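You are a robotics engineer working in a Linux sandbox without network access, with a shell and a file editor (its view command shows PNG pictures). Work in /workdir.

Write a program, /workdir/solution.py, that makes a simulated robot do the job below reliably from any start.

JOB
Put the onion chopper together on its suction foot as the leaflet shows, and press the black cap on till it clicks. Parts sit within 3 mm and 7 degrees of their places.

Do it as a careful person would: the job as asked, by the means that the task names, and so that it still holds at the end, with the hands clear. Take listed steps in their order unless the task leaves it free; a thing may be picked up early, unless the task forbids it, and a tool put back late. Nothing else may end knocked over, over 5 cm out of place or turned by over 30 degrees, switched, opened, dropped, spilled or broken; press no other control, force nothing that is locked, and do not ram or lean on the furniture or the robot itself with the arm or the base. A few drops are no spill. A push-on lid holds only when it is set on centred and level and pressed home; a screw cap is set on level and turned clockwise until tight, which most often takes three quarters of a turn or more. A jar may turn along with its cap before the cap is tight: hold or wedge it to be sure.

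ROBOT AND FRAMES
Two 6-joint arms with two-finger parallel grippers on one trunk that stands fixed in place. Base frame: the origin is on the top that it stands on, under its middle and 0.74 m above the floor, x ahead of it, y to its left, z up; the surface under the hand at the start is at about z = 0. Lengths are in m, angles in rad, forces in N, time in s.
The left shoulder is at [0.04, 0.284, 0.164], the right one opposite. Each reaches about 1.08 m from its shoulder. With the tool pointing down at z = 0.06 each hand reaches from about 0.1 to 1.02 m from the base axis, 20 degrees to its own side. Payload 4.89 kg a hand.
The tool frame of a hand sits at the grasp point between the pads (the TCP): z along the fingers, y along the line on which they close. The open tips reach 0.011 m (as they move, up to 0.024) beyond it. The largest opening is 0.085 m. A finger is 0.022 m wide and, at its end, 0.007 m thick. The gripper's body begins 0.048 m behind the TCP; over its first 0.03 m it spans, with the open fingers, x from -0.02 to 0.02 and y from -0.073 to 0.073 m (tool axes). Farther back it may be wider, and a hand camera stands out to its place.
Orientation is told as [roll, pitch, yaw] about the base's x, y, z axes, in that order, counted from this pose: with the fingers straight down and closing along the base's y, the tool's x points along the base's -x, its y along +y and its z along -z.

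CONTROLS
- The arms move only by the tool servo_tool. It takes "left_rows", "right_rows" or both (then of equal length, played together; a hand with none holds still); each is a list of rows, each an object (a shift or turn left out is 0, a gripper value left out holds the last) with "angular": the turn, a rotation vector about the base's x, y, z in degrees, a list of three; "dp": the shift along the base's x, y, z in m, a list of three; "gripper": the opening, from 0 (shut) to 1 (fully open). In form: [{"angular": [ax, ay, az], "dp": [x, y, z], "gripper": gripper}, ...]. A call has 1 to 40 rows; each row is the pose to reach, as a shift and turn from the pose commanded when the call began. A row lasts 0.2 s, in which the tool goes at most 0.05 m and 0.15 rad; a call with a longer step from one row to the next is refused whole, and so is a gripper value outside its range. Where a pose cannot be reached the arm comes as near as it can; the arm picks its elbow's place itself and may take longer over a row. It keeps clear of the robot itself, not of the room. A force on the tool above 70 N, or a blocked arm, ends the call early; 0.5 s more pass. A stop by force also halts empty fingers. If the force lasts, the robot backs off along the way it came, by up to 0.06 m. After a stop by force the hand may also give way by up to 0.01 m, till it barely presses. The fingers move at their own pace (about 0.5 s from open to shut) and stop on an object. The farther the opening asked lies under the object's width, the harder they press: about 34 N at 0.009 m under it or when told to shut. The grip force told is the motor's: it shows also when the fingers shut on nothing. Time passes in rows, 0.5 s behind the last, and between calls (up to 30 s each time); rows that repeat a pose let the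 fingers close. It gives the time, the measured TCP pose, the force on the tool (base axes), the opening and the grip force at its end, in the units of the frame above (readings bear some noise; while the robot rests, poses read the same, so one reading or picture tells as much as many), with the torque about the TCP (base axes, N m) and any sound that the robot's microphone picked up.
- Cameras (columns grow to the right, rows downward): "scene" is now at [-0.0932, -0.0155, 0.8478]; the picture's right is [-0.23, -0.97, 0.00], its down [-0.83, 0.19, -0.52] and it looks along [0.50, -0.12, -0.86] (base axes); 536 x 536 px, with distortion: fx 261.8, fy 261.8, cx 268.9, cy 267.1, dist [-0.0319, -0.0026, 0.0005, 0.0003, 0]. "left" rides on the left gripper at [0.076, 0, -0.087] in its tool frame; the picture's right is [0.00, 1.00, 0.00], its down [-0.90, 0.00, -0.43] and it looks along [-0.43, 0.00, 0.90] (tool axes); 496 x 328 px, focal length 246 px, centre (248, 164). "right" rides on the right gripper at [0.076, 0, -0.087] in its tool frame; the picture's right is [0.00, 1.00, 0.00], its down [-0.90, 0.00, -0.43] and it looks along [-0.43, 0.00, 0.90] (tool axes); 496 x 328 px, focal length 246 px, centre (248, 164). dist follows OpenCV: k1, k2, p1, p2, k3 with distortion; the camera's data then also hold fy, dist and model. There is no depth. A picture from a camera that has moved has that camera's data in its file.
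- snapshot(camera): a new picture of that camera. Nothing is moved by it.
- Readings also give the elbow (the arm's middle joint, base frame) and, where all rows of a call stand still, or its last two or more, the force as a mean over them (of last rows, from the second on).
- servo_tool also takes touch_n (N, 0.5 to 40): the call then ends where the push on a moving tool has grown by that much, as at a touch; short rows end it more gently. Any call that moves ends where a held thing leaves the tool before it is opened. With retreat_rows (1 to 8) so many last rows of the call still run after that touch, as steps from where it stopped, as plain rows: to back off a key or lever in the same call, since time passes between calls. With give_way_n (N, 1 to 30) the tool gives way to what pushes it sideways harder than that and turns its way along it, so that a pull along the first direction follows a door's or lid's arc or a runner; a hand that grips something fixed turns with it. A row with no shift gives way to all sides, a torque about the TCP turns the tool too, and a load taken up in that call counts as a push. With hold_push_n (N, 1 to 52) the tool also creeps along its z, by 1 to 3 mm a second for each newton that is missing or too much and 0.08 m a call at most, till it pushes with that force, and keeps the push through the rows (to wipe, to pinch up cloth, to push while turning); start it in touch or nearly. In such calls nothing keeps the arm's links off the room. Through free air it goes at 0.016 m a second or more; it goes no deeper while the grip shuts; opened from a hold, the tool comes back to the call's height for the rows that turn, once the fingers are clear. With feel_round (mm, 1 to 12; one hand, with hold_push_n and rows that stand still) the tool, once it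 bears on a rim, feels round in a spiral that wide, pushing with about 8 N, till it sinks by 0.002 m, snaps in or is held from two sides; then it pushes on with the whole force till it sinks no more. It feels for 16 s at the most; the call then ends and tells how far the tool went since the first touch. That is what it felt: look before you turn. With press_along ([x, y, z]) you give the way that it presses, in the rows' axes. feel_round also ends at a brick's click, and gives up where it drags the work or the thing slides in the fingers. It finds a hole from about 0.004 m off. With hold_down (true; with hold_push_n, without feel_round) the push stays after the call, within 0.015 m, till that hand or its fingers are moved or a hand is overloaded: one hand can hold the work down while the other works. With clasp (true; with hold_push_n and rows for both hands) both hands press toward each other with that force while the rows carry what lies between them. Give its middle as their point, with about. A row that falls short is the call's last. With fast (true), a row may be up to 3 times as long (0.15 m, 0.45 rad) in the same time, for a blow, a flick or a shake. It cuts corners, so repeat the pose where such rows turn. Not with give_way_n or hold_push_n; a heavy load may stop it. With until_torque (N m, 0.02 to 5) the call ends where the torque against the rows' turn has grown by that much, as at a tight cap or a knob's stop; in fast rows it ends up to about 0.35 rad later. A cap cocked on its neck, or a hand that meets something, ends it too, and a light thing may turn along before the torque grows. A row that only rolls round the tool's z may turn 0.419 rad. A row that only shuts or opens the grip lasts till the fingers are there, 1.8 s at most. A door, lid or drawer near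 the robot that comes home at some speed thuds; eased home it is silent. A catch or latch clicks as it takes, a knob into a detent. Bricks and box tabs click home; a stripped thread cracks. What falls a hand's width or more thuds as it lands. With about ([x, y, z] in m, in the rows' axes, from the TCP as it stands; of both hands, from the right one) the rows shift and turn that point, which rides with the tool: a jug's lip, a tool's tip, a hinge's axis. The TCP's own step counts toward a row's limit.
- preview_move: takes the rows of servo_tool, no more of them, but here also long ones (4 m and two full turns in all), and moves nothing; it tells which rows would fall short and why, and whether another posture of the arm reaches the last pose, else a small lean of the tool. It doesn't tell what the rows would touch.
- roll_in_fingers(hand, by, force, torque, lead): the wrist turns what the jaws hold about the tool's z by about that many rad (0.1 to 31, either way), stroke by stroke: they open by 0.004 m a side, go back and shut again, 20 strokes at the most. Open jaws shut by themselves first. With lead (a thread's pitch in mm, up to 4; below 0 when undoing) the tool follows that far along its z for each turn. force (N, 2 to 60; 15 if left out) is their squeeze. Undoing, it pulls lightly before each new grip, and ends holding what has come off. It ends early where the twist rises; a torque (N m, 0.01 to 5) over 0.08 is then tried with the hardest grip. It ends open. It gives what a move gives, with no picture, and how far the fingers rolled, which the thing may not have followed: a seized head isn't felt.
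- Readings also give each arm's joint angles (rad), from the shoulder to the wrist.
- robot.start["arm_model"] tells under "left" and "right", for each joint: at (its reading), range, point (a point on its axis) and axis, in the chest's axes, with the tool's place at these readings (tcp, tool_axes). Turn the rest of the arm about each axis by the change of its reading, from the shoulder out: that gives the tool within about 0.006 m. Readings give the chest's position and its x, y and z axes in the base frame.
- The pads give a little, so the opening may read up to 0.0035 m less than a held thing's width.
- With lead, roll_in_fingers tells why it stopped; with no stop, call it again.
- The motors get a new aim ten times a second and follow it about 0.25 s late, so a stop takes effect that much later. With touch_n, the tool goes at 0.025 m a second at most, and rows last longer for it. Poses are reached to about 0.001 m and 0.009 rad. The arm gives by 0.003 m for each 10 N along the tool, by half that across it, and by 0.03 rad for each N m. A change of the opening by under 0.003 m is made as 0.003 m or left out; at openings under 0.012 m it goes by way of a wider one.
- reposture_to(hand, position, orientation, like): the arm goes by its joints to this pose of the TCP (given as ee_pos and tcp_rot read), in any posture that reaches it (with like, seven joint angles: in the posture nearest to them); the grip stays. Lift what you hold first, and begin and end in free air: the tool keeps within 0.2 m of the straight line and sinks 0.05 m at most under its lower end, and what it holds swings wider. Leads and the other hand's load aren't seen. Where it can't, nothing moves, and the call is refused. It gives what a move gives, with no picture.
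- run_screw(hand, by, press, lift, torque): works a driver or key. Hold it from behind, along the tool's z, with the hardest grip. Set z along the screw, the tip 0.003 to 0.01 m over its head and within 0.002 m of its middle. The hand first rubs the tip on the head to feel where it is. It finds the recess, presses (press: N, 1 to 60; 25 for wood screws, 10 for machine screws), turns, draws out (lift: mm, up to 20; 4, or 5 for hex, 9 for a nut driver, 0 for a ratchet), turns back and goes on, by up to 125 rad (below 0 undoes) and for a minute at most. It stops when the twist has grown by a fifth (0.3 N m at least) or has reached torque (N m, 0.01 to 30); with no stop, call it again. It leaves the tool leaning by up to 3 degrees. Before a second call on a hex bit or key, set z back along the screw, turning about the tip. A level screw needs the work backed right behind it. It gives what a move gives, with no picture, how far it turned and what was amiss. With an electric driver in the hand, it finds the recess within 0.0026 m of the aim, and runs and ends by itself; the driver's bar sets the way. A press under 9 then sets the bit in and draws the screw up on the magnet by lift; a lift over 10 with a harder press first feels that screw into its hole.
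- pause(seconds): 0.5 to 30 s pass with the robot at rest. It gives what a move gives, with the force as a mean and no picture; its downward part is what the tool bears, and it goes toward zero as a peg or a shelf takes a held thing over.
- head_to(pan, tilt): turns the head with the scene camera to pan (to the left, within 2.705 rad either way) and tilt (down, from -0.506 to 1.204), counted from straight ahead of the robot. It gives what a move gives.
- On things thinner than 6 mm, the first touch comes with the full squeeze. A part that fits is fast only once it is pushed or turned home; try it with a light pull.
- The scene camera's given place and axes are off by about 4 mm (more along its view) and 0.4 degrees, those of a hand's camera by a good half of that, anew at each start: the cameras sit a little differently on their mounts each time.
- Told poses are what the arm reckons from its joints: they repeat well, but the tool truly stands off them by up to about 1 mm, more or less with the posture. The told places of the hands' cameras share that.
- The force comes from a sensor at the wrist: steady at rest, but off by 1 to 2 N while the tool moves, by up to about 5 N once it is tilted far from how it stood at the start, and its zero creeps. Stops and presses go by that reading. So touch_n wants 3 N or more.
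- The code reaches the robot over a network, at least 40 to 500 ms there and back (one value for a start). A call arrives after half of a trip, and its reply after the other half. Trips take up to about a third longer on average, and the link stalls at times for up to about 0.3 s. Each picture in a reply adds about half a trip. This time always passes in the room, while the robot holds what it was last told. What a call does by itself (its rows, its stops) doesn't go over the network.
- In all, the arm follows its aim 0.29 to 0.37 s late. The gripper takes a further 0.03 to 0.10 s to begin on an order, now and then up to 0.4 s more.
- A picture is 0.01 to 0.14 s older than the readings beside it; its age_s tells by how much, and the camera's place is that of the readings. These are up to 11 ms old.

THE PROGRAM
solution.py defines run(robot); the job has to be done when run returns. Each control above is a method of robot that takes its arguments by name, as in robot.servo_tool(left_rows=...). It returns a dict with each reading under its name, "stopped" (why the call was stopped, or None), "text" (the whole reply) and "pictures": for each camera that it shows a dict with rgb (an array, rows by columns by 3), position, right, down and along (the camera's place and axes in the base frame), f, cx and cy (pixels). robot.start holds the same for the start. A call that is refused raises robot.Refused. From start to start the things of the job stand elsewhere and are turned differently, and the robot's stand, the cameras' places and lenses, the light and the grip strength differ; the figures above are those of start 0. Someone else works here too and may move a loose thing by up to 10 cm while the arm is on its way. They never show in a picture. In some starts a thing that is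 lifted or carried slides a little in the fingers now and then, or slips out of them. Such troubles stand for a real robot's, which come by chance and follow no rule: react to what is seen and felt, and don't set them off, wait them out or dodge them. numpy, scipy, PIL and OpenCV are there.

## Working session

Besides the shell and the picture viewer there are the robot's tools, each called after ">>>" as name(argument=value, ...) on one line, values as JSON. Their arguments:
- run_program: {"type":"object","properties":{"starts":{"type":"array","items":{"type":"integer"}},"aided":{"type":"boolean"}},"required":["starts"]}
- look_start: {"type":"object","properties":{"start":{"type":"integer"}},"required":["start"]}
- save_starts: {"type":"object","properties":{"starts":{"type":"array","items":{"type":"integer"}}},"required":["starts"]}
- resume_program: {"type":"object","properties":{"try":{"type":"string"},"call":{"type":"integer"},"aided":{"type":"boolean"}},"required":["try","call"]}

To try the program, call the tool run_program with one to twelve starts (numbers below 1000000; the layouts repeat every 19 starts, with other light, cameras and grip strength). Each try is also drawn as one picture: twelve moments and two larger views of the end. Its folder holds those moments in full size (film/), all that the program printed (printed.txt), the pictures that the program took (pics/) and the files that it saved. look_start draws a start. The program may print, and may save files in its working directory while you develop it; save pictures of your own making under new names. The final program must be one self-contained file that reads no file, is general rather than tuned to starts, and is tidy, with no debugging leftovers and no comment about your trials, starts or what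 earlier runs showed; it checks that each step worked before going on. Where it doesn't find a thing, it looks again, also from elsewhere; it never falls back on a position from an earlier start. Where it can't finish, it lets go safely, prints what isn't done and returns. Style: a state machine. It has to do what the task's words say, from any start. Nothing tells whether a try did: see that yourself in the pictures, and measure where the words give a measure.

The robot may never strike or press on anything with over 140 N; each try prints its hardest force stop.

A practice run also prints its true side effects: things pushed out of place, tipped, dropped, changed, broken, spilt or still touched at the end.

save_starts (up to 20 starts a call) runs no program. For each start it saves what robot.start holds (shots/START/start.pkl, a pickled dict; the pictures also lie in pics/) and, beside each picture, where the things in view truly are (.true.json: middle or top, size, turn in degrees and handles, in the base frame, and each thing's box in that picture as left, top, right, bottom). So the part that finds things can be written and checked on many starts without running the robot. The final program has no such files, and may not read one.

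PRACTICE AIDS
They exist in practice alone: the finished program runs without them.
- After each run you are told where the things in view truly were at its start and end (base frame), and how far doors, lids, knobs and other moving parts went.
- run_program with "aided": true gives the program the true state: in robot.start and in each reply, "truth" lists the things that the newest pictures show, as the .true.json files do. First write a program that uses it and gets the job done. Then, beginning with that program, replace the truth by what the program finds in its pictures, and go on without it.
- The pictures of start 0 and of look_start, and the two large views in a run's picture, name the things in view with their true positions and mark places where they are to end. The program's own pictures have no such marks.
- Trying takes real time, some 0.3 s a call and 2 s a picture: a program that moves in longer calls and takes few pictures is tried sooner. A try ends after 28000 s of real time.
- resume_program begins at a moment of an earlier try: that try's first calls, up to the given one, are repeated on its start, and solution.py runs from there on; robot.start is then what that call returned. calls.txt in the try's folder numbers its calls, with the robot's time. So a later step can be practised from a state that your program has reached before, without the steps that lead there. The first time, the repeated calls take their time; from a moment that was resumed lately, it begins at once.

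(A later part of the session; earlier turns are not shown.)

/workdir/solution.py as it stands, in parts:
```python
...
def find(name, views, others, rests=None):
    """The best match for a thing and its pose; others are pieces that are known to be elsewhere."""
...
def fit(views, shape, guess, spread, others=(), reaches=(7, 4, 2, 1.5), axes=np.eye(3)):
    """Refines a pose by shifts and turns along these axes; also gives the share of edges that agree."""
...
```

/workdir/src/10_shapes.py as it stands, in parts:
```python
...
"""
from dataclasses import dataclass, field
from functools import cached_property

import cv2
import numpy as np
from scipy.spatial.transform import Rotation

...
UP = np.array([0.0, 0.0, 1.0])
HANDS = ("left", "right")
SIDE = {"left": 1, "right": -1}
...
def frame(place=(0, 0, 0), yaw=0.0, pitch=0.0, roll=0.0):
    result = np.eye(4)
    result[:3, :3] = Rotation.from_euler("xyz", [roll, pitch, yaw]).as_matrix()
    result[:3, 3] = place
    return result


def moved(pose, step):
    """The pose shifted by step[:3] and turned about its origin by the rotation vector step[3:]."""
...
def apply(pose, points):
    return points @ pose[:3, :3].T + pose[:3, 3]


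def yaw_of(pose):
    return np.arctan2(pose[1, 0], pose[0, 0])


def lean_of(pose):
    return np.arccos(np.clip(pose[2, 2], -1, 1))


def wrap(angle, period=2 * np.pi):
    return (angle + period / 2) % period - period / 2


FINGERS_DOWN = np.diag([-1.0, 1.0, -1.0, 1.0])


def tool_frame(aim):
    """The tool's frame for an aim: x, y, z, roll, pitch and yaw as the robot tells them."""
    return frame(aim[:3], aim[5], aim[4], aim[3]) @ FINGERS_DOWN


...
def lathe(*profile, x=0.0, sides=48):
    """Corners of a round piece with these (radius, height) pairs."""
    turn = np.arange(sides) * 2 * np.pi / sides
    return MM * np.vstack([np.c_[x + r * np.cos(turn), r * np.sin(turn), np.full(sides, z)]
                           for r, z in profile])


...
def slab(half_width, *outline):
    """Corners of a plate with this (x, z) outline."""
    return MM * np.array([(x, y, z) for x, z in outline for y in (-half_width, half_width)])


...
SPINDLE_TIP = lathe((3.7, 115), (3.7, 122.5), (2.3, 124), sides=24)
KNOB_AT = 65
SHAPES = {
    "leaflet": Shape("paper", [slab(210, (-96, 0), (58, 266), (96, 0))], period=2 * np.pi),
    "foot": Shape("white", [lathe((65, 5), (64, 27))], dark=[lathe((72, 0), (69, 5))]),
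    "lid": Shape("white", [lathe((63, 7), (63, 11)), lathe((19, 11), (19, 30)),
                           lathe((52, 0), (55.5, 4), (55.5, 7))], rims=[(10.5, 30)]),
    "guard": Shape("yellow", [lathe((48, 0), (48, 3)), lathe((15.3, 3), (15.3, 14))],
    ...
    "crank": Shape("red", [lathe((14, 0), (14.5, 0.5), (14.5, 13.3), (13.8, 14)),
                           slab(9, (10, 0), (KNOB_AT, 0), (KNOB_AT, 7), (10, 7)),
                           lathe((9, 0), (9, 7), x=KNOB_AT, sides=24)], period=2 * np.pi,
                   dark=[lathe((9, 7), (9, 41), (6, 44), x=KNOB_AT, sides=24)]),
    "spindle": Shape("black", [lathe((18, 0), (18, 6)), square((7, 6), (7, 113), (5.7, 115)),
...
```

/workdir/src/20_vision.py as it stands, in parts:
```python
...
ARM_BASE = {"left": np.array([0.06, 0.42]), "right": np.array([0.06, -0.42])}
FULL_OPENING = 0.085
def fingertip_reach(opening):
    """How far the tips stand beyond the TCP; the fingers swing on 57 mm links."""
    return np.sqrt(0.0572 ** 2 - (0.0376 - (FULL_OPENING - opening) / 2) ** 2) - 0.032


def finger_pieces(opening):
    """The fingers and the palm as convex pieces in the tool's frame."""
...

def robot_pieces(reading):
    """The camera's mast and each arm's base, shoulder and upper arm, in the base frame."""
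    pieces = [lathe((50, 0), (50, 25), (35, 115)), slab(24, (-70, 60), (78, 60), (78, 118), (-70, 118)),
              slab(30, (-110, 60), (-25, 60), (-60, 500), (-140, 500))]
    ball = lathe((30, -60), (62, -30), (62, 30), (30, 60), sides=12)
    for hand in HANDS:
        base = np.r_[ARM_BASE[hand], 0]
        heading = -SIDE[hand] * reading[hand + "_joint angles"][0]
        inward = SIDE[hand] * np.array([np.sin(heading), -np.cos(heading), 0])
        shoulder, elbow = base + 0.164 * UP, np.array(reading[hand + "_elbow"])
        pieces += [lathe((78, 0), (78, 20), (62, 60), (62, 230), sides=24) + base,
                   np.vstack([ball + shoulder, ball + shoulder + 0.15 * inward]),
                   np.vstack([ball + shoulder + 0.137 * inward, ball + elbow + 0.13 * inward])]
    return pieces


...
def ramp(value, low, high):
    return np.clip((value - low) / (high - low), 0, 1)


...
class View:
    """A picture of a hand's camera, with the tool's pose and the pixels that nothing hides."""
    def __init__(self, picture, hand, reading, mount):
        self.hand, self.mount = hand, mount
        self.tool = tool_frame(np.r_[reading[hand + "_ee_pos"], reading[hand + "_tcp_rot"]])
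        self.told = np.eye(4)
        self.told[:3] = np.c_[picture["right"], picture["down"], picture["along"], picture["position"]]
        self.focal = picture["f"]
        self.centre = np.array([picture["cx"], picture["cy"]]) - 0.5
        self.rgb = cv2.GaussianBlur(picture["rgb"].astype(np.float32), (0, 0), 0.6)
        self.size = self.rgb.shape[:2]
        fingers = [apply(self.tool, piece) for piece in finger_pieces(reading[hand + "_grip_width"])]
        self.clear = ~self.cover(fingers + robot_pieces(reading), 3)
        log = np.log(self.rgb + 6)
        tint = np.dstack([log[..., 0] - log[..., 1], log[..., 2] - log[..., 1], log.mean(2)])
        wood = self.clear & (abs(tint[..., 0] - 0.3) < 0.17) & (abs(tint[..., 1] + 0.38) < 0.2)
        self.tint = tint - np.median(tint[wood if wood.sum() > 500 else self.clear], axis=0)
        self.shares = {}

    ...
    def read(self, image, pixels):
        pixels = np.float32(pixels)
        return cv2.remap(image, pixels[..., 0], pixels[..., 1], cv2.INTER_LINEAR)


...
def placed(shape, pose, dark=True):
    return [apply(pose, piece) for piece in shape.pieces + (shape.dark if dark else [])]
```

View /workdir/pics/b.png

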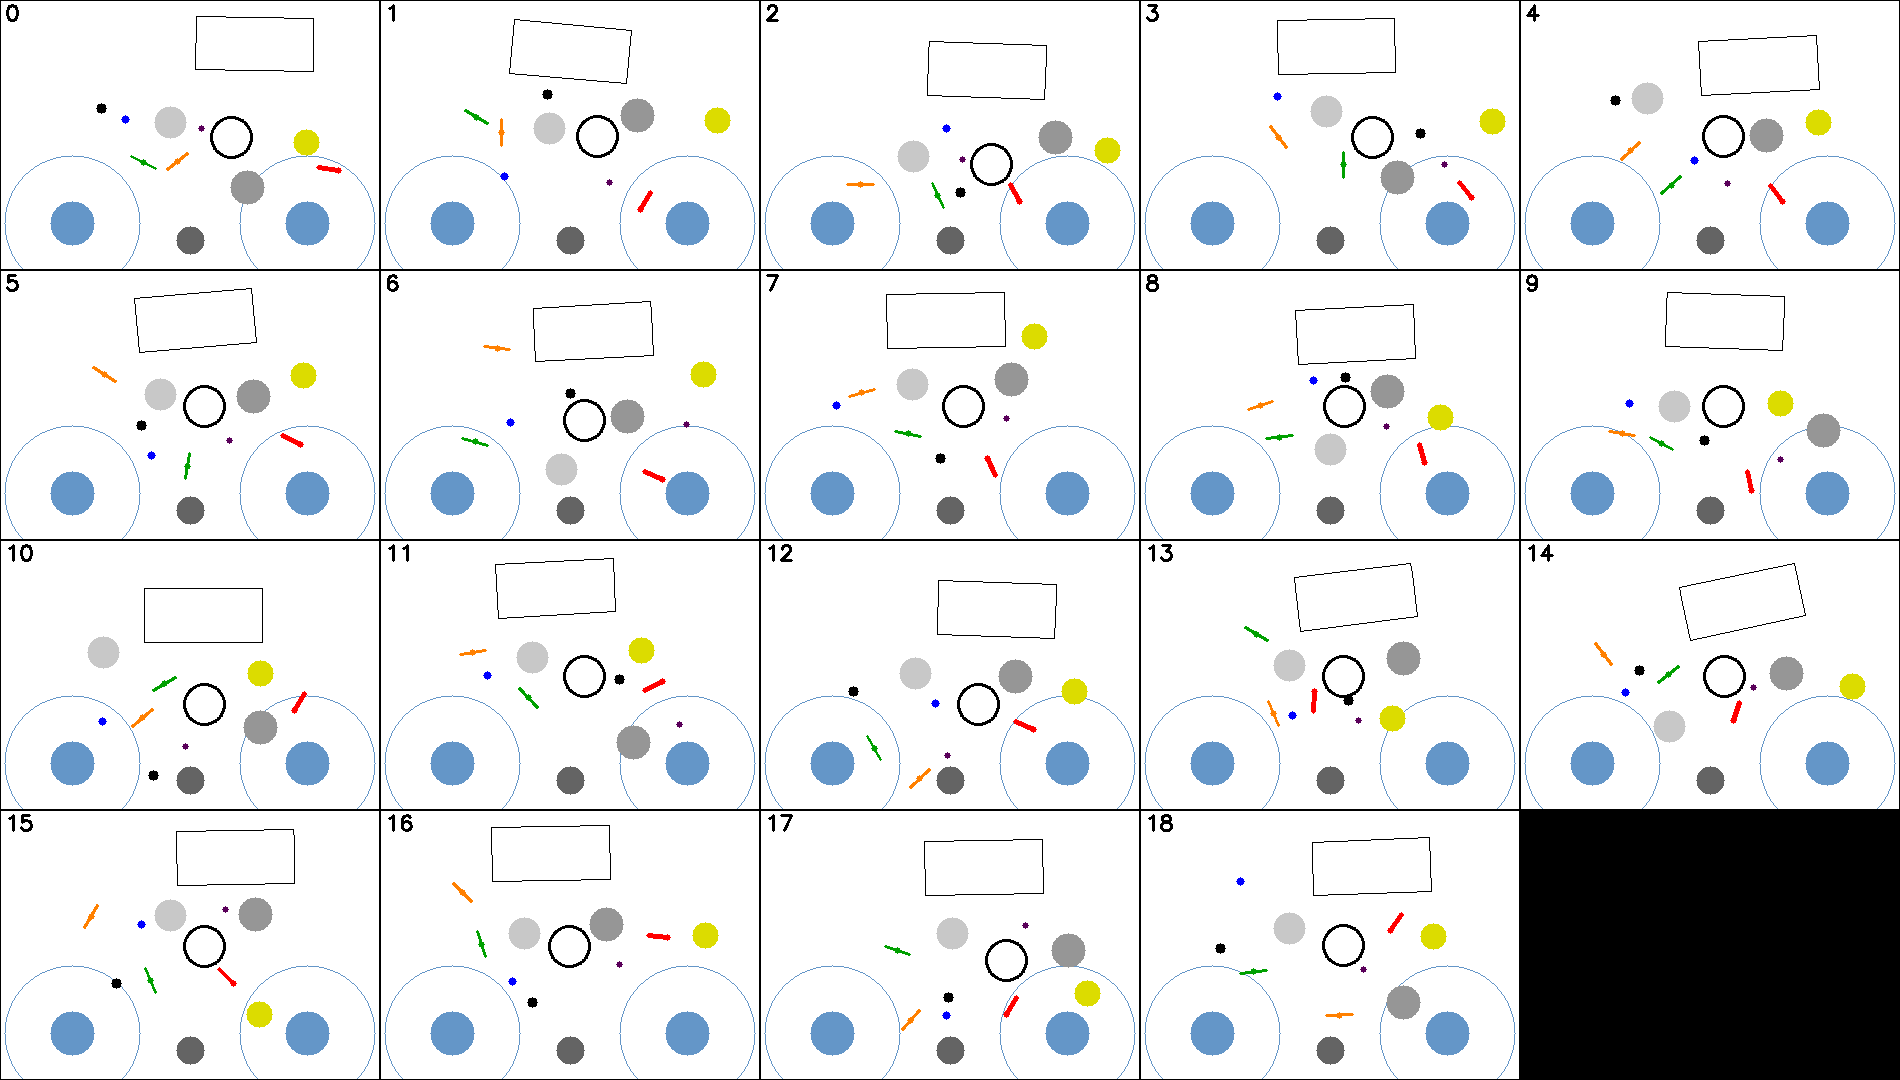

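```bash
cd /workdir; python3 - <<'EOF'
s=open('src/10_shapes.py').read()
s=s.replace('''from dataclasses import dataclass, field
from functools import cached_property
''','''from dataclasses import dataclass, field
from enum import Enum, auto
from functools import cached_property, lru_cache
''').replace("from scipy.spatial.transform","from scipy.spatial import ConvexHull\nfrom scipy.spatial.transform")
s=s.replace("KNOB_AT = 65\n","KNOB_AT = 64.5\n")
s=s.replace('''                           slab(9, (10, 0), (KNOB_AT, 0), (KNOB_AT, 7), (10, 7)),
                           lathe((9, 0), (9, 7), x=KNOB_AT, sides=24)], period=2 * np.pi,
                   dark=[lathe((9, 7), (9, 41), (6, 44), x=KNOB_AT, sides=24)]),''','''                           slab(9, (10, 0), (KNOB_AT, 0), (KNOB_AT, 7), (10, 7))], period=2 * np.pi,
                   dark=[lathe((8, 7), (10, 38), (7.5, 44), x=KNOB_AT, sides=24)]),''')
s=s.replace('''FINGERS_DOWN = np.diag([-1.0, 1.0, -1.0, 1.0])


def tool_frame(aim):
    """The tool's frame for an aim: x, y, z, roll, pitch and yaw as the robot tells them."""
    return frame(aim[:3], aim[5], aim[4], aim[3]) @ FINGERS_DOWN
''','''def raised(pose, height):
    return moved(pose, height * UP)


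FINGERS_DOWN = np.diag([-1.0, 1.0, -1.0, 1.0])


def tool_frame(place, yaw=0.0, pitch=0.0, roll=0.0):
    """The tool's frame, with its angles counted from fingers straight down as the robot tells them."""
    return frame(place, yaw, pitch, roll) @ FINGERS_DOWN


def told_tool(reading, hand):
    return tool_frame(reading[hand + "_ee_pos"], *reading[hand + "_tcp_rot"][::-1])
''')
open('src/10_shapes.py','w').write(s)
s=open('src/20_vision.py').read()
s=s.replace('''tool_frame(np.r_[reading[hand + "_ee_pos"], reading[hand + "_tcp_rot"]])''','told_tool(reading, hand)')
s=s.replace('''def robot_pieces(reading):
    """The camera's mast and each arm's base, shoulder and upper arm, in the base frame."""''','''def robot_pieces(reading, arms=HANDS):
    """The mast, both arms' bases, and the shoulder and upper arm of these arms, in the base frame."""''')
s=s.replace('''    for hand in HANDS:
        base = np.r_[ARM_BASE[hand], 0]
''','''    pieces += [lathe(*profile, sides=24) + np.r_[base, 0] for base in ARM_BASE.values()
               for profile in ([(76, 0), (76, 18), (62, 30)], [(62, 30), (62, 230)])]
    for hand in arms:
        base = np.r_[ARM_BASE[hand], 0]
''')
s=s.replace('''        pieces += [lathe((78, 0), (78, 20), (62, 60), (62, 230), sides=24) + base,
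                   np.vstack([ball + shoulder, ball''','''        pieces += [np.vstack([ball + shoulder, ball''')
open('src/20_vision.py','w').write(s)
EOF
cat > src/50_arms.py <<'EOF'


# ---------------------------------------------------------------------------------------------
# Moving the arms
# ---------------------------------------------------------------------------------------------

def wrist_of(hand, tool):
    """How far the wrist is from the arm's base, and the heading of the arm."""
    offset = (tool[:3, 3] - 0.242 * tool[:3, 2])[:2] - ARM_BASE[hand]
    distance = np.linalg.norm(offset)
    return distance, np.arctan2(offset[1], offset[0]) + SIDE[hand] * np.arcsin(min(1, 0.133 / distance))


def twist_of(hand, tool):
    """About the angle of the last joint."""
    return wrap(yaw_of(tool @ FINGERS_DOWN) - wrist_of(hand, tool)[1])


def path(hand, start, goal, step, arc):
    """Poses from start to goal, on a line or on an arc round the arm's base, that spare the wrist."""
    def numbers(tool):
        x, y = tool[:2, 3] - ARM_BASE[hand]
        roll, pitch, _ = Rotation.from_matrix((tool @ FINGERS_DOWN)[:3, :3]).as_euler("xyz")
        yaw = wrist_of(hand, tool)[1] + twist_of(hand, tool)
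        return np.array([*((np.hypot(x, y), np.arctan2(y, x)) if arc else (x, y)), tool[2, 3], yaw, pitch, roll])

    def pose(a, b, z, *angles):
        across = (a * np.cos(b), a * np.sin(b)) if arc else (a, b)
        return tool_frame((*ARM_BASE[hand] + across, z), *angles)

    first, last = numbers(start), numbers(goal)
    change = last - first
    length = np.linalg.norm(change[:3] * (1, max(first[0], last[0]) if arc else 1, 1))
    count = int(max(length / step, abs(change[3:]).sum() / 0.14)) + 1
    return [pose(*first + change * number / count) for number in range(1, count + 1)]


def rows_for(start, poses):
    return [{"dp": (pose[:3, 3] - start[:3, 3]).tolist(),
             "angular": np.degrees(Rotation.from_matrix(pose[:3, :3] @ start[:3, :3].T).as_rotvec()).tolist()}
            for pose in poses]


class Arms:
    """The robot's controls, with the newest reading."""

    def __init__(self, robot):
        self.robot, self.reading = robot, robot.start
        self.mount = {hand: np.eye(4) for hand in HANDS}

    def tool(self, hand):
        return told_tool(self.reading, hand)

    def opening(self, hand):
        return self.reading[hand + "_grip_width"]

    def servo(self, hand, rows, **options):
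        self.reading = self.robot.servo_tool(**{hand + "_rows": rows}, **options)
        return not self.reading["stopped"]

    def follow(self, hand, poses, **options):
        """Takes the tool through these poses; tells whether it arrived."""
        start = self.tool(hand)
        for first in range(0, len(poses), 20):
            batch = poses[first:first + 20]
            if not self.servo(hand, rows_for(start, batch + batch[-1:]), **options):
                return False
            start = batch[-1]
            if np.linalg.norm(self.tool(hand)[:3, 3] - start[:3, 3]) > 0.005:
                return False
        return True

    def move(self, hand, goal, step=0.04, **options):
        return self.follow(hand, path(hand, self.tool(hand), goal, step, arc=False), **options)

    def settle(self, hand, goal):
        """Moves to a nearby pose and corrects what is left of the error."""
        for _ in range(3):
            error = np.linalg.inv(goal) @ self.tool(hand)
            if np.linalg.norm(error[:3, 3]) < 0.0003 and abs(error[:3, :3] - np.eye(3)).max() < 0.004:
                break
            if not self.move(hand, goal, step=0.01):
                return False
        return True

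    def reaches(self, hand, poses):
        text = self.robot.preview_move(**{hand + "_rows": rows_for(self.tool(hand), poses)})["text"]
        return "fall short" not in text

    def set_fingers(self, hand, opening):
        self.servo(hand, [{"gripper": min(1.0, opening / FULL_OPENING)}] * 3)

    def look(self, hand):
        picture = self.robot.snapshot(camera=hand)["pictures"][hand]
        return View(picture, hand, self.reading, self.mount[hand])


# ---------------------------------------------------------------------------------------------
# Keeping clear of things
# ---------------------------------------------------------------------------------------------

HAND_BODY = [lathe((40, -78), (45, -100), (45, -290), sides=12),
             slab(28, (20, -120), (20, -85), (70, -68), (98, -80), (85, -120))]


def surface(piece, spacing=0.004):
    """Points spread over the surface of a convex piece."""
    points = []
    for a, b, c in piece[ConvexHull(piece).simplices]:
        across, along = [np.linspace(0, 1, int(length / spacing) + 2) for length in
                         (np.linalg.norm(c - b), max(np.linalg.norm(b - a), np.linalg.norm(c - a)))]
        points.append((a + along[:, None, None] * (b - a + across[:, None] * (c - b))).reshape(-1, 3))
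    points = np.vstack(points)
    return points[np.unique(np.round(points / spacing), axis=0, return_index=True)[1]]


@lru_cache(maxsize=None)
def surface_of(name):
    return np.vstack([surface(piece, 0.008 if name == "leaflet" else 0.004)
                      for piece in placed(SHAPES[name], np.eye(4))])


class Solid:
    """Convex pieces that move together."""

    def __init__(self, pieces):
        self.corners = np.vstack(pieces)
        self.hulls = [(piece.min(0), piece.max(0), np.unique(ConvexHull(piece).equations.round(6), axis=0))
                      for piece in pieces]

    def clearance(self, pose, points, limit=0.03):
        """The gap to the nearest of these points, up to the limit."""
        points = (points - pose[:3, 3]) @ pose[:3, :3]
        points = points[((points > self.corners.min(0) - limit) & (points < self.corners.max(0) + limit)).all(1)]
        gap = limit
        for low, high, planes in self.hulls:
            near = points[((points > low - gap) & (points < high + gap)).all(1)]
            gap = (near @ planes[:, :3].T + planes[:, 3]).max(1).min(initial=gap)
            if gap < 0:
                break
        return gap


def hand_solid(opening, load=()):
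    return Solid(finger_pieces(opening) + HAND_BODY + list(load))


def route(hand, start, goal, solid, obstacles, least_height):
    """Up, across on the lowest clear arc, and down."""
    for height in np.arange(max(start[2, 3], goal[2, 3], least_height), 0.46, 0.02):
        first, last = raised(start, height - start[2, 3]), raised(goal, height - goal[2, 3])
        if all(solid.clearance(pose, obstacles) > 0.012 for pose in path(hand, first, last, 0.02, arc=True)):
            return (path(hand, start, first, 0.03, arc=False) + path(hand, first, last, 0.04, arc=True)
                    + path(hand, last, goal, 0.03, arc=False))
    return None
EOF
cat > src/60_task.py <<'EOF'


# ---------------------------------------------------------------------------------------------
# The leaflet's steps
# ---------------------------------------------------------------------------------------------

@dataclass
class Step:
    name: str
    seat: float     # height of the part's underside in the finished chopper
    entry: float    # height above which its underside meets nothing
    grips: list     # ways to hold it: (distance along its x, height of the fingertips, width)
    yaw: float = 0.0


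FLOOR = 0.014                   # of the foot's dish
SPINDLE_TOP = FLOOR + 0.127
STEPS = [
    Step("bowl", FLOOR, 0.029, [(0, 0.024, 0.006)]),
    Step("spindle", FLOOR + 0.003, FLOOR + 0.048, [(0, 0.092, 0.014)]),
    Step("green", FLOOR + 0.009, SPINDLE_TOP, [(0, 0.007, 0.029)], yaw=np.pi / 2),
    Step("spacer", FLOOR + 0.029, SPINDLE_TOP, [(0, 0.003, 0.031)]),
    Step("orange", FLOOR + 0.043, SPINDLE_TOP, [(0, 0.007, 0.029)]),
    Step("guard", FLOOR + 0.063, SPINDLE_TOP, [(0, 0.0045, 0.0305)]),
    Step("lid", FLOOR + 0.073, SPINDLE_TOP, [(0, 0.015, 0.038)]),
    Step("crank", FLOOR + 0.103, SPINDLE_TOP, [(0, 0.003, 0.029), (0.034, 0.001, 0.018)], yaw=-np.pi / 2),
    Step("cap", FLOOR + 0.117, SPINDLE_TOP, [(0, 0.004, 0.026)]),
]
PALM = 0.048                    # behind the TCP


@dataclass
class Grasp:
    hand: str
    hold: np.ndarray    # the part's pose in the tool's frame
    width: float
    opening: float      # of the fingers on their way down

    def tool_at(self, pose):
        return pose @ np.linalg.inv(self.hold)


def turns_of(name):
    """The turns about its axis after which a part is as good as before."""
    return np.arange(0, 2 * np.pi - 0.01, SHAPES[name].period or np.pi / 8)


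def holds(step):
    """Every way to hold a part: its cost, the part's pose in the tool's frame, and the grip's width."""
    for number, (along, tips, width) in enumerate(step.grips):
        for yaw in (0, np.pi) if step.name == "crank" else (0,):
            for pitch in (0, 0.15, -0.15, 0.3, -0.3, 0.45, -0.45):
                tool = tool_frame((along, 0, tips + 0.006 + 0.009 * abs(np.sin(pitch))), yaw, pitch)
                tool = moved(tool, (0.006 - fingertip_reach(width)) * tool[:3, 2])
                yield 4 * abs(pitch) + 2.5 * number, np.linalg.inv(tool), width


def awkwardness(hand, tool):
    """Grows as a pose nears the ends of the arm's reach; infinite beyond them."""
    distance, twist = wrist_of(hand, tool)[0], abs(twist_of(hand, tool))
    if not 0.24 < distance < 0.92 or twist > 2.85:
        return np.inf
    return ramp(-distance, -0.3, -0.24) + 0.5 * distance + ramp(distance, 0.8, 0.92) + 0.1 * twist


def parking_pose(hand):
    """Behind the arm's base, where it leaves the whole table to the other arm."""
    place = ARM_BASE[hand] + 0.4 * np.array([np.cos(2.55), SIDE[hand] * np.sin(2.55)])
    return tool_frame((*place, 0.36), SIDE[hand] * 2.89)


def survey_poses(hand):
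    side = SIDE[hand]
    return [tool_frame((x, side * y, 0.39), side * yaw, pitch)
            for x, y, yaw, pitch in ((0.46, 0.4, 0, 0.3), (0.24, 0.13, -0.3, 0.445), (0.48, 0.06, 0, 0.3))]


# ---------------------------------------------------------------------------------------------
# The state machine
# ---------------------------------------------------------------------------------------------

class State(Enum):
    SURVEY = auto()
    CALIBRATE = auto()
    CHOOSE = auto()
    APPROACH = auto()
    GRIP = auto()
    CARRY = auto()
    THREAD = auto()
    RELEASE = auto()
    CHECK = auto()
    FINISH = auto()
    END = auto()


class Stuck(Exception):
    """The job cannot go on."""


class Assembly:
    def __init__(self, robot):
        self.arms = Arms(robot)
        self.poses = {}             # of all things but the one in the hand
        self.foot = {}              # as each arm reckons it
        self.todo = list(STEPS)
        self.grasp = None
        self.holding = False
        self.spindle = frame((0, 0, STEPS[1].seat))     # from the foot's middle

    def run(self):
        state = State.SURVEY
        while state is not State.END:
            try:
                state = getattr(self, state.name.lower())()
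            except Stuck as trouble:
                print("Stuck:", trouble)
                state = State.END

    @property
    def step(self):
        return self.todo[0]

    def pieces(self, *left_out):
        return [piece for name, pose in self.poses.items() if name not in left_out
                for piece in placed(SHAPES[name], pose)]

    def obstacles(self, hand, *left_out):
        other = [arm for arm in HANDS if arm != hand]
        return np.vstack([apply(pose, surface_of(name)) for name, pose in self.poses.items() if name not in left_out]
                         + [surface(piece, 0.01) for piece in robot_pieces(self.arms.reading, other)])

    def way_to(self, hand, goal):
        load = placed(SHAPES[self.step.name], self.grasp.hold) if self.holding else []
        return route(hand, self.arms.tool(hand), goal, hand_solid(self.arms.opening(hand), load),
                     self.obstacles(hand), 0 if self.holding else 0.18)

    def travel(self, hand, goal):
        poses = self.way_to(hand, goal)
        if not (poses and self.arms.follow(hand, poses)):
            raise Stuck(f"the {hand} arm did not get to {goal[:3, 3].round(3)}: {self.arms.reading['stopped']}")

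    def park(self, hand):
        if np.linalg.norm(self.arms.tool(hand)[:3, 3] - parking_pose(hand)[:3, 3]) > 0.02:
            self.travel(hand, parking_pose(hand))

    def make_way_for(self, hand):
        self.park("left" if hand == "right" else "right")

    def survey(self):
        views = []
        for hand in HANDS:
            self.make_way_for(hand)
            for pose in survey_poses(hand):
                self.travel(hand, pose)
                views.append(self.arms.look(hand))
        for name in SHAPES:
            score, self.poses[name] = find(name, views, self.pieces())
        return State.CALIBRATE

    def calibrate(self):
        for hand in reversed(HANDS):
            self.make_way_for(hand)
            place = self.poses["foot"][:3, 3]
            heading = wrist_of(hand, tool_frame(place))[1]
            views = []
            for height, turn in ((0.25, -1.57), (0.15, -1.57), (0.15, 0), (0.15, 1.57), (0.25, 1.57)):
                self.travel(hand, tool_frame(place + height * UP, heading + turn))
                views.append(self.arms.look(hand))
            mount, foot, agreement = calibrate(views, SHAPES["foot"], self.poses["foot"], self.pieces("foot"))
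            self.arms.mount[hand], self.foot[hand], self.poses["foot"] = mount, foot, foot
            log("cal", hand, mount[:3, 3] * 1000, cv2.Rodrigues(mount[:3, :3])[0].T * 1000, foot[:2, 3] * 1000, agreement)
        return State.CHOOSE

    def seat_pose(self, hand):
        pose = frame((0, 0, self.step.seat), self.step.yaw)
        if self.step.entry == SPINDLE_TOP:
            pose = frame((*apply(self.spindle, 0.12 * UP)[:2], self.step.seat), self.step.yaw + yaw_of(self.spindle))
        return self.foot[hand] @ pose

    def best_seat(self, grasp, obstacles):
        """The cheapest of the equally good turns of the part in its seat, with that cost."""
        solid, options = hand_solid(grasp.opening), []
        for turn in turns_of(self.step.name):
            seat = self.seat_pose(grasp.hand) @ frame(yaw=turn)
            tool = grasp.tool_at(seat)
            options.append((awkwardness(grasp.hand, tool) + 100 * (0.02 - solid.clearance(tool, obstacles, 0.02)), seat))
        return min(options, key=lambda option: option[0])

    def choose(self):
        name, options = self.step.name, []
        for hand in HANDS:
            obstacles = self.obstacles(hand, name) if False else np.vstack(
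                [apply(pose, surface_of(other)) for other, pose in self.poses.items() if other != name]
                + [surface(piece, 0.01) for piece in robot_pieces(self.arms.reading, ())])
            for cost, hold, width in holds(self.step):
                for spare in (0.026, 0.014):
                    grasp = Grasp(hand, hold, width, width + spare)
                    solid = hand_solid(grasp.opening)
                    for turn in turns_of(name):
                        pose = self.poses[name] @ frame(yaw=turn)
                        tool = grasp.tool_at(pose)
                        total = cost + awkwardness(hand, tool) + 20 * (0.026 - spare)
                        if total < min([option[0] for option in options], default=np.inf) + 3:
                            gap = min(solid.clearance(raised(tool, up), obstacles, 0.015) for up in (0, 0.03, 0.06))
                            if gap > 0.002:
                                options.append((total + 150 * (0.015 - gap), grasp, pose))
        for cost, grasp, pose in sorted(options, key=lambda option: option[0])[:30]:
            self.make_way_for(grasp.hand)
            tool = grasp.tool_at(pose)
            way = self.way_to(grasp.hand, raised(tool, 0.07))
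            if way and self.arms.reaches(grasp.hand, way[::-3][::-1] + [raised(tool, 0.035), tool]):
                self.grasp, self.poses[name] = grasp, pose
                log("grasp", name, grasp.hand, cost, tool[:3, 3], lean_of(tool @ FINGERS_DOWN), twist_of(grasp.hand, tool), grasp.opening)
                return State.APPROACH
        raise Stuck(f"no way to grip the {name}")

    def measure(self, view):
        name, shape = self.step.name, SHAPES[self.step.name]
        spread = [0.01, 0.01, 0, 0, 0, 0.2 * (shape.period > 0)]
        return fit([view], shape, self.poses[name], spread, self.pieces(name))

    def approach(self):
        name, grasp = self.step.name, self.grasp
        self.arms.set_fingers(grasp.hand, FULL_OPENING)
        self.travel(grasp.hand, raised(grasp.tool_at(self.poses[name]), 0.09))
        view = self.arms.look(grasp.hand)
        score, pose = find(name, [view], self.pieces(name))
        log("seen", name, score, None if pose is None else (pose[:2, 3] - self.poses[name][:2, 3]) * 1000)
        if pose is None or score < 0.2:
            raise Stuck("not seen")
        if np.linalg.norm(pose[:2, 3] - self.poses[name][:2, 3]) > 0.015:
            self.poses[name] = pose
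            return State.CHOOSE
        turn = wrap(yaw_of(pose) - yaw_of(self.poses[name]), SHAPES[name].period) if SHAPES[name].period else 0
        self.poses[name] = frame(pose[:3, 3], yaw_of(self.poses[name]) + turn)
        self.poses[name], agreement = self.measure(view)
        log("fit", name, agreement)
        return State.GRIP

    def grip(self):
        name, grasp, arms = self.step.name, self.grasp, self.arms
        hand, tool = grasp.hand, grasp.tool_at(self.poses[name])
        arms.set_fingers(hand, grasp.opening)
        arms.settle(hand, raised(tool, 0.06))
        if not arms.move(hand, tool, step=0.004, touch_n=5):
            raise Stuck("touched on the way down " + str(arms.reading["stopped"]))
        pose, agreement = self.measure(arms.look(hand))
        log("near", name, agreement, (pose[:2, 3] - self.poses[name][:2, 3]) @ tool[:2, :2] * 1000, wrap(yaw_of(pose) - yaw_of(self.poses[name])))
        arms.settle(hand, tool)
        arms.set_fingers(hand, 0)
        log("width", arms.opening(hand), grasp.width)
        if abs(arms.opening(hand) - grasp.width) > 0.004:
            raise Stuck("bad grip")
        self.holding = True
        del self.poses[name]
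        self.in_hand(arms.look(hand), "shut")
        return State.CARRY

    def in_hand(self, view, tag):
        guess = view.tool @ self.grasp.hold
        shape = SHAPES[self.step.name]
        pose, agreement = fit([view], shape, guess, [0.003, 0.0005, 0.003, 0, 0.05, 0.05 * (shape.period > 0)], axes=view.tool[:3, :3])
        change = np.linalg.inv(view.tool) @ pose
        log("hand", tag, agreement, (change[:3, 3] - self.grasp.hold[:3, 3]) * 1000,
            np.degrees(cv2.Rodrigues(change[:3, :3] @ self.grasp.hold[:3, :3].T)[0].T))

    def carry(self):
        hand = self.grasp.hand
        self.seat = self.best_seat(self.grasp, self.obstacles(hand))[1]
        self.travel(hand, self.grasp.tool_at(raised(self.seat, self.step.entry - self.step.seat + 0.02)))
        self.in_hand(self.arms.look(hand), "above")
        return State.THREAD

    def thread(self):
        grasp, arms, step = self.grasp, self.arms, self.step
        hand, tool = grasp.hand, grasp.tool_at(self.seat)
        arms.settle(hand, raised(tool, step.entry - step.seat + 0.005))
        short = -0.004
        if step.entry == SPINDLE_TOP:
            short = max(short, SPINDLE_TOP + 0.004 - PALM * abs(tool[2, 2]) - tool[2, 3])
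        arms.move(hand, raised(tool, short), step=0.002, touch_n=5)
        log("thread", step.name, (arms.tool(hand)[:3, 3] - tool[:3, 3]) * 1000, short * 1000, arms.reading[hand + "_contact_force"], arms.reading["stopped"])
        if step.name == "cap":
            arms.servo(hand, [{}] * 15, hold_push_n=30)
            log("press", (arms.tool(hand)[:3, 3] - tool[:3, 3]) * 1000, arms.reading["text"])
        arms.look(hand)
        return State.RELEASE

    def release(self):
        hand = self.grasp.hand
        self.arms.set_fingers(hand, self.grasp.width + 0.014)
        self.holding = False
        self.poses[self.step.name] = self.seat
        tool = self.arms.tool(hand)
        self.arms.move(hand, raised(tool, 0.2 - tool[2, 3]), step=0.02)
        self.arms.set_fingers(hand, FULL_OPENING)
        return State.CHECK

    def check(self):
        hand, name = self.grasp.hand, self.step.name
        view = self.arms.look(hand)
        pose, agreement = fit([view], SHAPES[name], self.seat, [0.002, 0.002, 0.002, 0, 0, 0.1 * (SHAPES[name].period > 0)])
        log("check", name, agreement, (pose[:3, 3] - self.seat[:3, 3]) * 1000, np.degrees(wrap(yaw_of(pose) - yaw_of(self.seat))))
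        self.todo.pop(0)
        return State.CHOOSE if self.todo else State.FINISH

    def finish(self):
        self.park(self.grasp.hand)
        return State.END


def run(robot):
    Assembly(robot).run()
EOF
cat > dev/rec.py <<'EOF'


# ---- development recorder ----
class _Rec:
    def __init__(s, robot):
        s._r = robot; s.start = robot.start; s.Refused = robot.Refused; s.log = [('start', {}, robot.start)]
    def note(s, tag, **k): s.log.append(('note', dict(k, tag=tag), {}))
    def __getattr__(s, n):
        f = getattr(s._r, n)
        def g(**k):
            o = f(**k); s.log.append((n, k, o)); return o
        return g
    def save(s):
        import pickle
        pickle.dump(s.log, open('log.pkl', 'wb'))
_lines = []
_rec = None
def log(*a):
    def f(x):
        if isinstance(x, (float, np.floating)): return f'{x:.3f}'
        if isinstance(x, np.ndarray): return '[' + ' '.join(f'{v:.1f}' if abs(x).max() > 1 else f'{v:.3f}' for v in x.ravel()) + ']'
        return str(x)
    _lines.append(f'{sum(e[0] != "note" for e in _rec.log) - 1:3d} ' + ' '.join(map(f, a))); _rec.note(_lines[-1])
_run = run
def run(robot):
    global _rec
    _rec = _Rec(robot)
    try: _run(_rec)
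    finally:
        _rec.save(); open('log.txt', 'w').write('\n'.join(_lines) + '\n')
EOF
cat > dev/mk.sh <<'EOF'
#!/bin/bash
cd /workdir; cat src/*.py dev/rec.py > solution.py; python3 -m py_compile solution.py && rm -rf __pycache__
EOF
chmod +x dev/mk.sh; dev/mk.sh
```

```text
(no output)
```

>>> run_program(starts=[7,5], aided=true)

```text
start 7: the program ran to its end; ended at 544 s after 288 calls; force stops 0; side effects: none; picture: runs/012_start7/film.png
truly, at the start (base frame, m): crank chopper bowl middle [0.448, 0.134, 0.04], turned -143.0 degrees; square spindle middle [0.183, 0.033, 0.062], turned -163.0 degrees; green paddle middle [0.272, 0.15, 0.01], turned -102.0 degrees; spacer ring middle [0.372, 0.405, 0.007], turned -87.0 degrees; orange paddle middle [0.419, 0.315, 0.01], turned 105.0 degrees; splash guard middle [0.619, -0.302, 0.007], turned 18.0 degrees; crank chopper lid middle [0.465, -0.219, 0.015], turned 79.0 degrees; crank middle [0.158, -0.145, 0.022], turned -155.0 degrees; spindle cap middle [0.328, -0.202, 0.008], turned -87.0 degrees; leaflet middle [0.678, 0.014, 0.133], turned -89.0 degrees
truly, at the end (base frame, m): crank chopper bowl middle [0.37, -0.05, 0.056], turned -165.0 degrees; square spindle middle [0.37, -0.049, 0.082], turned -90.0 degrees; green paddle middle [0.37, -0.05, 0.036], turned -90.0 degrees; spacer ring middle [0.371, -0.05, 0.053], turned -126.0 degrees; orange paddle middle [0.37, -0.05, 0.07], turned -180.0 degrees; splash guard middle [0.371, -0.049, 0.087], turned 75.0 degrees; crank chopper lid middle [0.371, -0.049, 0.103], turned 124.0 degrees; crank middle [0.371, -0.08, 0.14], turned -90.0 degrees; spindle cap middle [0.37, -0.049, 0.143], turned -65.0 degrees

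start 5: the program ran to its end; ended at 506 s after 271 calls; force stops 0; side effects: none; picture: runs/012_start5/film.png
truly, at the start (base frame, m): crank chopper bowl middle [0.412, 0.104, 0.04], turned -14.0 degrees; square spindle middle [0.303, 0.175, 0.062], turned 97.0 degrees; green paddle middle [0.157, 0.008, 0.01], turned 170.0 degrees; spacer ring middle [0.193, 0.137, 0.007], turned 82.0 degrees; orange paddle middle [0.484, 0.305, 0.01], turned -122.0 degrees; splash guard middle [0.48, -0.407, 0.007], turned 150.0 degrees; crank chopper lid middle [0.405, -0.227, 0.015], turned 51.0 degrees; crank middle [0.247, -0.367, 0.022], turned 61.0 degrees; spindle cap middle [0.247, -0.14, 0.008], turned 64.0 degrees; leaflet middle [0.677, -0.019, 0.133], turned -85.0 degrees
truly, at the end (base frame, m): crank chopper bowl middle [0.371, -0.05, 0.056], turned -37.0 degrees; square spindle middle [0.37, -0.05, 0.082], turned 71.0 degrees; spacer ring middle [0.336, -0.062, 0.027], turned 85.0 degrees; crank chopper lid middle [0.37, -0.05, 0.103], turned 96.0 degrees; crank middle [0.241, -0.297, 0.022], turned -4.0 degrees; spindle cap middle [0.247, -0.14, 0.008], turned 64.0 degrees; leaflet middle [0.677, -0.019, 0.133], turned -85.0 degrees
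Stuck: the left arm did not get to [ 0.369 -0.054  0.19 ]: stopped in row 16 (left hand): the held thing left the tool; the commanded pose is now the measured one
```

```bash
cd /workdir; cut -c1-420 runs/012_start7/log.txt; echo; cut -c1-300 runs/012_start5/log.txt
```

```text
 29 cal right [-1.8 -1.8 0.4] [1.4 2.3 1.3] [369.3 -49.7] 0.900
 44 cal left [-1.9 0.5 -0.7] [6.1 2.2 0.7] [369.2 -50.5] 0.903
 45 grasp bowl left 0.245 [0.449 0.135 0.049] 0.000 -0.040 0.032
 48 seen bowl 0.400 [-2.8 -1.1]
 48 fit bowl 0.741
 52 near bowl 0.364 [-0.300 -0.479] 0.000
 53 width 0.006 0.006
 54 hand shut 0.779 [0.9 -1.2 1.1] [0.000 0.607 -0.000]
 56 hand above 0.779 [0.7 -1.1 1.4] [0.000 0.841 0.000]
 60 thread bowl [0.4 -0.2 5.4] -4.000 [-1.0, 1.2, -0.4] stopped in row 10 (left hand): the force on the tool changed by as much as was asked; the commanded pose now lies on the row's line, as far along as the tool got
 65 check bowl 0.760 [-0.478 0.679 0.195] 0.000
 66 grasp spindle left 0.245 [0.183 0.033 0.117] 0.000 -0.416 0.040
 69 seen spindle 0.666 [-0.969 0.371]
 69 fit spindle 0.987
 75 near spindle 0.824 [0.059 0.044] 0.017
 79 width 0.014 0.014
 80 hand shut 1.000 [-1.6 -0.6 3.3] [-0.000 0.459 -0.026]
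 82 hand above 1.000 [-1.1 -1.0 4.4] [-0.000 0.855 -0.582]
 87 thread spindle [-0.0 0.2 2.9] -4.000 [-1.0, 0.7, 1.0] stopped in row 7 (left hand): the force on the tool changed by as much as was asked; the commanded pose now lies on the row's line, as far along as the tool got
 92 check spindle 0.977 [0.6 -1.4 -0.4] 0.385
 93 grasp green left 0.301 [0.273 0.150 0.031] 0.000 -1.285 0.055
 96 seen green 0.717 [-2.2 -0.6]
 96 fit green 0.908
102 near green 0.906 [0.177 -0.042] -0.000
106 width 0.029 0.029
107 hand shut 0.941 [-0.539 -0.350 0.920] [0.000 -0.109 -0.150]
109 hand above 0.902 [-0.9 -0.1 1.8] [-0.000 -0.061 -0.125]
115 thread green [0.9 0.0 42.1] 42.611 [-0.6, 0.3, 0.2] None
120 check green 0.608 [0.292 -0.662 0.094] 0.063
121 grasp spacer left 0.157 [0.373 0.405 0.027] 0.000 0.001 0.057
124 seen spacer 0.563 [-1.5 -1.0]
124 fit spacer 0.879
130 near spacer 0.509 [-0.387 0.307] 0.000
134 width 0.030 0.031
135 hand shut 0.954 [-1.0 -1.5 2.9] [0.0 2.3 -0.0]
138 hand above 0.972 [-1.6 -1.3 2.5] [0.000 0.817 0.000]
143 thread spacer [-0.1 -0.3 26.7] 26.791 [-0.7, 0.1, 0.9] None
148 check spacer 0.671 [0.9 -1.6 -0.3] 0.000
149 grasp orange left 0.326 [0.420 0.316 0.031] 0.000 -1.390 0.055
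152 seen orange 0.665 [-2.0 -2.0]
152 fit orange 0.924
158 near orange 0.793 [0.420 0.104] -0.002
162 width 0.029 0.029
163 hand shut 0.936 [-0.0 -0.8 1.5] [-0.000 0.014 0.020]
165 hand above 0.802 [-1.4 -1.3 5.3] [0.0 -5.9 -0.5]
171 thread orange [0.4 0.0 8.2] 8.611 [-0.9, -0.1, -0.3] None
176 check orange 0.743 [-0.1 -1.3 -0.6] 0.118
180 grasp guard right 0.288 [0.619 -0.302 0.029] 0.000 0.026 0.056
185 seen guard 0.766 [-1.5 -0.2]
185 fit guard 0.956
191 near guard 0.613 [-0.353 0.030] 0.000
195 width 0.030 0.030
196 hand shut 0.880 [-0.7 0.3 1.6] [0.000 0.881 0.000]
198 hand above 0.924 [-1.4 1.0 1.9] [0.000 0.187 -0.000]
202 thread guard [0.9 0.2 55.4] -4.000 [0.0, -0.4, 0.5] stopped in row 10 (right hand): the force on the tool changed by as much as was asked; the commanded pose now lies on the row's line, as far along as the tool got
207 check guard 0.918 [-0.1 -1.1 1.4] 0.000
208 grasp lid right 0.243 [0.465 -0.218 0.038] 0.000 -0.165 0.064
211 seen lid 0.784 [-2.2 -1.0]
211 fit lid 0.946
217 near lid 0.605 [-0.303 -0.023] 0.000
220 width 0.037 0.038
221 hand shut 0.984 [-0.157 0.626 0.958] [-0.000 -0.006 -0.000]
223 hand above 0.926 [-0.676 0.661 0.974] [-0.000 -0.087 -0.000]
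228 thread lid [-0.296 0.035 0.965] -4.000 [0.4, -0.2, 1.1] stopped in row 13 (right hand): the force on the tool changed by as much as was asked; the commanded pose now lies on the row's line, as far along as the tool got
233 check lid 0.826 [-0.4 1.4 0.3] 0.000
234 grasp crank right 0.187 [0.185 -0.132 0.027] 0.000 -0.301 0.055
237 seen crank 0.706 [-0.186 0.088]
237 fit crank 0.846
243 near crank 0.621 [-0.045 0.007] -0.002
247 width 0.029 0.029
248 hand shut 0.748 [1.2 0.2 -1.8] [-0.0 2.0 -0.1]
250 hand above 0.672 [0.4 0.4 -1.6] [0.0 2.2 -0.2]
254 thread crank [0.2 -0.2 1.5] -4.000 [0.7, 0.1, 1.1] stopped in row 18 (right hand): the force on the tool changed by as much as was asked; the commanded pose now lies on the row's line, as far along as the tool got
259 check crank 0.677 [-0.5 -1.8 4.2] 0.105
260 grasp cap right 0.184 [0.329 -0.201 0.029] 0.000 0.102 0.052
263 seen cap 0.571 [-1.3 -1.3]
263 fit cap 0.961
269 near cap 0.845 [0.364 0.009] 0.000
272 width 0.026 0.026
273 hand shut 1.000 [0.076 0.782 0.244] [-0.0 -1.0 -0.0]
275 hand above 0.859 [-0.268 0.681 0.181] [-0.000 -0.870 0.000]
279 thread cap [0.5 -0.6 5.1] -4.000 [-0.1, -0.1, 1.5] stopped in row 8 (right hand): the force on the tool changed by as much as was asked; the commanded pose now lies on the row's line, as far along as the tool got
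280 press [1.8 0.7 -2.0] t: 524.9
left_ee_pos: [-0.2724, 0.6429, 0.3595]
left_tcp_rot: [-0.002, 0.005, 2.887]
left_contact_force: [-1.4, 0.8, 0.7]
left_mean force: [-1.15, 0.9, 0.61]
left_ft_torque: [-0.09, -0.19, 0.03]
left_grip_width: 0.0848
left_gripper_force: 0.2
left_joint angles: [-2.892, -0.269, 0.0, 1.766, 1.492, 1.569, -0.005]
left_elbow: [0.1711, 0.399, 0.574]
right_ee_pos: [0.3711, -0.049, 0.1576]
right_tcp_rot: [0.002, -0.016, 0.785]
right_contact_force: [-2.7, -2.3, 31.7]
right_mean force: [-1.79, -2.44, 24.99]
right_ft_torque: [0.01, 0.12, 0.03]
right_grip_width: 0.0257
right_gripper_force: 29.4
right_joint angles: [0.59, 0.044, 0.0, 2.035, 2.093, 1.566, -0.195]
right_elbow: [0.0721, -0.4039, 0.5891]
right joints allow a turn about the tool's z of: [3.142, -2.793]
chest position: [-0.0001, -0.0002, 0.1639]
chest axes: [[1.0, 0.0, 0.0004], [0.0, 1.0, 0.0], [-0.0004, 0.0, 1.0]]
head pan, tilt: [-0.021, 1.005]
heard: snap
285 check cap 0.789 [0.3 0.7 1.7] 0.000

 29 cal right [-1.9 -1.4 0.2] [-1.2 -2.4 -0.8] [370.8 -49.6] 0.928
 44 cal left [1.3 2.2 0.8] [-1.8 -1.2 -0.6] [369.1 -48.9] 0.930
 45 grasp bowl left 0.240 [0.408 0.106 0.049] 0.000 0.054 0.032
 48 seen bowl 0.343 [2.2 -0.5]
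 48 fit bowl 0.755
 54 near bowl 0.552 [-0.160 -0.426] 0.000
 58 width 0.006 0.006
 59 hand shut 0.789 [1.8 0.5 1.5] [0.000 0.945 0.000]
 61 hand above 0.795 [1.8 0.4 1.6] [0.000 0.879 0.000]
 65 thread bowl [0.1 -0.2 1.8] -4.000 [-0.7, -0.5, 0.5] stopped in row 12 (left hand): the force on the tool changed by as much as was asked; the commanded pose now lies on the row's line, as far along as the tool got
 70 check bowl 0.802 [-0.239 0.342 0.602] 0.000
 71 grasp spindle left 0.235 [0.299 0.176 0.117] 0.000 0.650 0.040
 74 seen spindle 0.710 [2.5 -0.3]
 74 fit spindle 1.000
 80 near spindle 0.949 [0.156 0.255] 0.002
 84 width 0.014 0.014
 85 hand shut 1.000 [-2.1 0.5 2.1] [0.000 -0.110 0.202]
 87 hand above 1.000 [-2.6 0.8 2.9] [-0.000 0.084 0.303]
 92 thread spindle [-0.7 0.2 3.4] -4.000 [-1.3, -0.4, 0.5] stopped in row 7 (left hand): the force on the tool changed by as much as was asked; the commanded pose now lies on the row's line, as far along as the tool got
 97 check spindle 0.977 [1.7 0.7 0.2] 0.026
113 grasp green left 1.500 [0.158 0.009 0.033] 0.300 0.719 0.055
118 seen green 0.468 [3.0 -0.8]
118 fit green 0.456
124 near green 0.429 [-0.072 0.289] -0.049
128 width 0.028 0.029
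129 hand shut 0.295 [-1.1 0.2 1.1] [-0.000 0.354 0.576]
131 hand above 0.418 [-1.2 -0.4 0.9] [-0.0 -0.5 -1.2]
135 thread green [0.5 0.0 111.9] 42.917 [0.1, 0.1, 0.5] stopped in row 9 (left hand): the force on the tool changed by as much as was asked; the commanded pose now lies on the row's line, as far along as the tool got
140 check green 0.336 [-3.9 -1.6 0.6] 3.512
141 grasp spacer left 0.164 [0.190 0.139 0.027] 0.000 -0.092 0.057
144 seen spacer 0.597 [1.8 -0.2]
144 fit spacer 0.980
150 near spacer 0.665 [-0.054 0.257] 0.000
151 width 0.031 0.031
152 hand shut 0.996 [-1.0 0.1 2.7] [0.0 1.6 -0.0]
154 hand above 0.903 [-0.4 0.5 2.4] [-0.0 1.9 -0.0]
156 thread spacer [0.3 0.2 110.5] 26.791 [-0.3, 0.0, 3.3] stopped in row 3 (left hand): the force on the tool changed by as much as was asked; the commanded pose now lies on the row's line, as far along as the tool got
161 check spacer 0.339 [-2.0 0.4 -0.2] 0.000
162 grasp orange left 0.314 [0.481 0.306 0.031] 0.000 0.958 0.055
165 seen orange 0.607 [1.7 -1.0]
165 fit orange 0.867
171 near orange 0.746 [0.383 -0.316] -0.005
175 width 0.029 0.029
176 hand shut 0.759 [0.1 1.2 0.1] [-0.000 -0.541 0.152]
178 hand above 0.883 [1.0 1.1 0.3] [0.0 2.6 5.8]
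180 thread orange [0.8 0.2 95.5] 8.611 [-0.8, 0.3, 2.2] stopped in row 3 (left hand): the force on the tool changed by as much as was asked; the commanded pose now lies on the row's line, as far along as the tool got
185 check orange 0.371 [-1.7 -1.8 -0.6] -5.196
189 grasp guard right 0.221 [0.480 -0.403 0.029] 0.000 -0.111 0.056
193 seen guard 0.774 [0.4 -3.5]
193 fit guard 1.000
199 near guard 0.628 [-0.797 0.051] 0.000
203 width 0.031 0.030
204 hand shut 0.927 [-0.290 0.698 0.355] [-0.000 0.577 0.000]
206 hand above 0.840 [-0.547 -0.251 0.671] [0.000 0.050 0.000]
211 thread guard [-0.3 0.2 1.7] -4.000 [0.6, 0.0, 0.0] stopped in row 17 (right hand): the force on the tool changed by as much as was asked; the commanded pose now lies on the row's line, as far along as the tool got
216 check guard 0.859 [0.537 0.964 -0.897] 0.000
217 grasp lid right 0.216 [0.405 -0.223 0.038] 0.000 -0.177 0.064
220 seen lid 0.801 [0.2 -3.0]
220 fit lid 0.996
226 near lid 0.641 [-0.065 -0.107] 0.000
230 width 0.038 0.038
231 hand shut 0.990 [0.7 1.1 0.8] [-0.000 0.233 0.000]
233 hand above 0.955 [0.146 -0.013 0.916] [0.000 -0.013 -0.000]
238 thread lid [0.1 -0.0 1.1] -4.000 [-0.6, 0.1, 0.7] stopped in row 12 (right hand): the force on the tool changed by as much as was asked; the commanded pose now lies on the row's line, as far along as the tool got
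243 check lid 0.855 [0.129 0.035 -0.119] 0.000
252 grasp crank left 1.803 [0.234 -0.385 0.029] 0.300 2.170 0.055
259 seen crank 0.666 [-0.3 -2.1]
259 fit crank 0.602
265 near crank 0.836 [0.577 -0.490] 0.013
269 width 0.029 0.029
270 hand shut 0.824 [-3.9 0.6 6.1] [-0.0 3.5 0.8]
```

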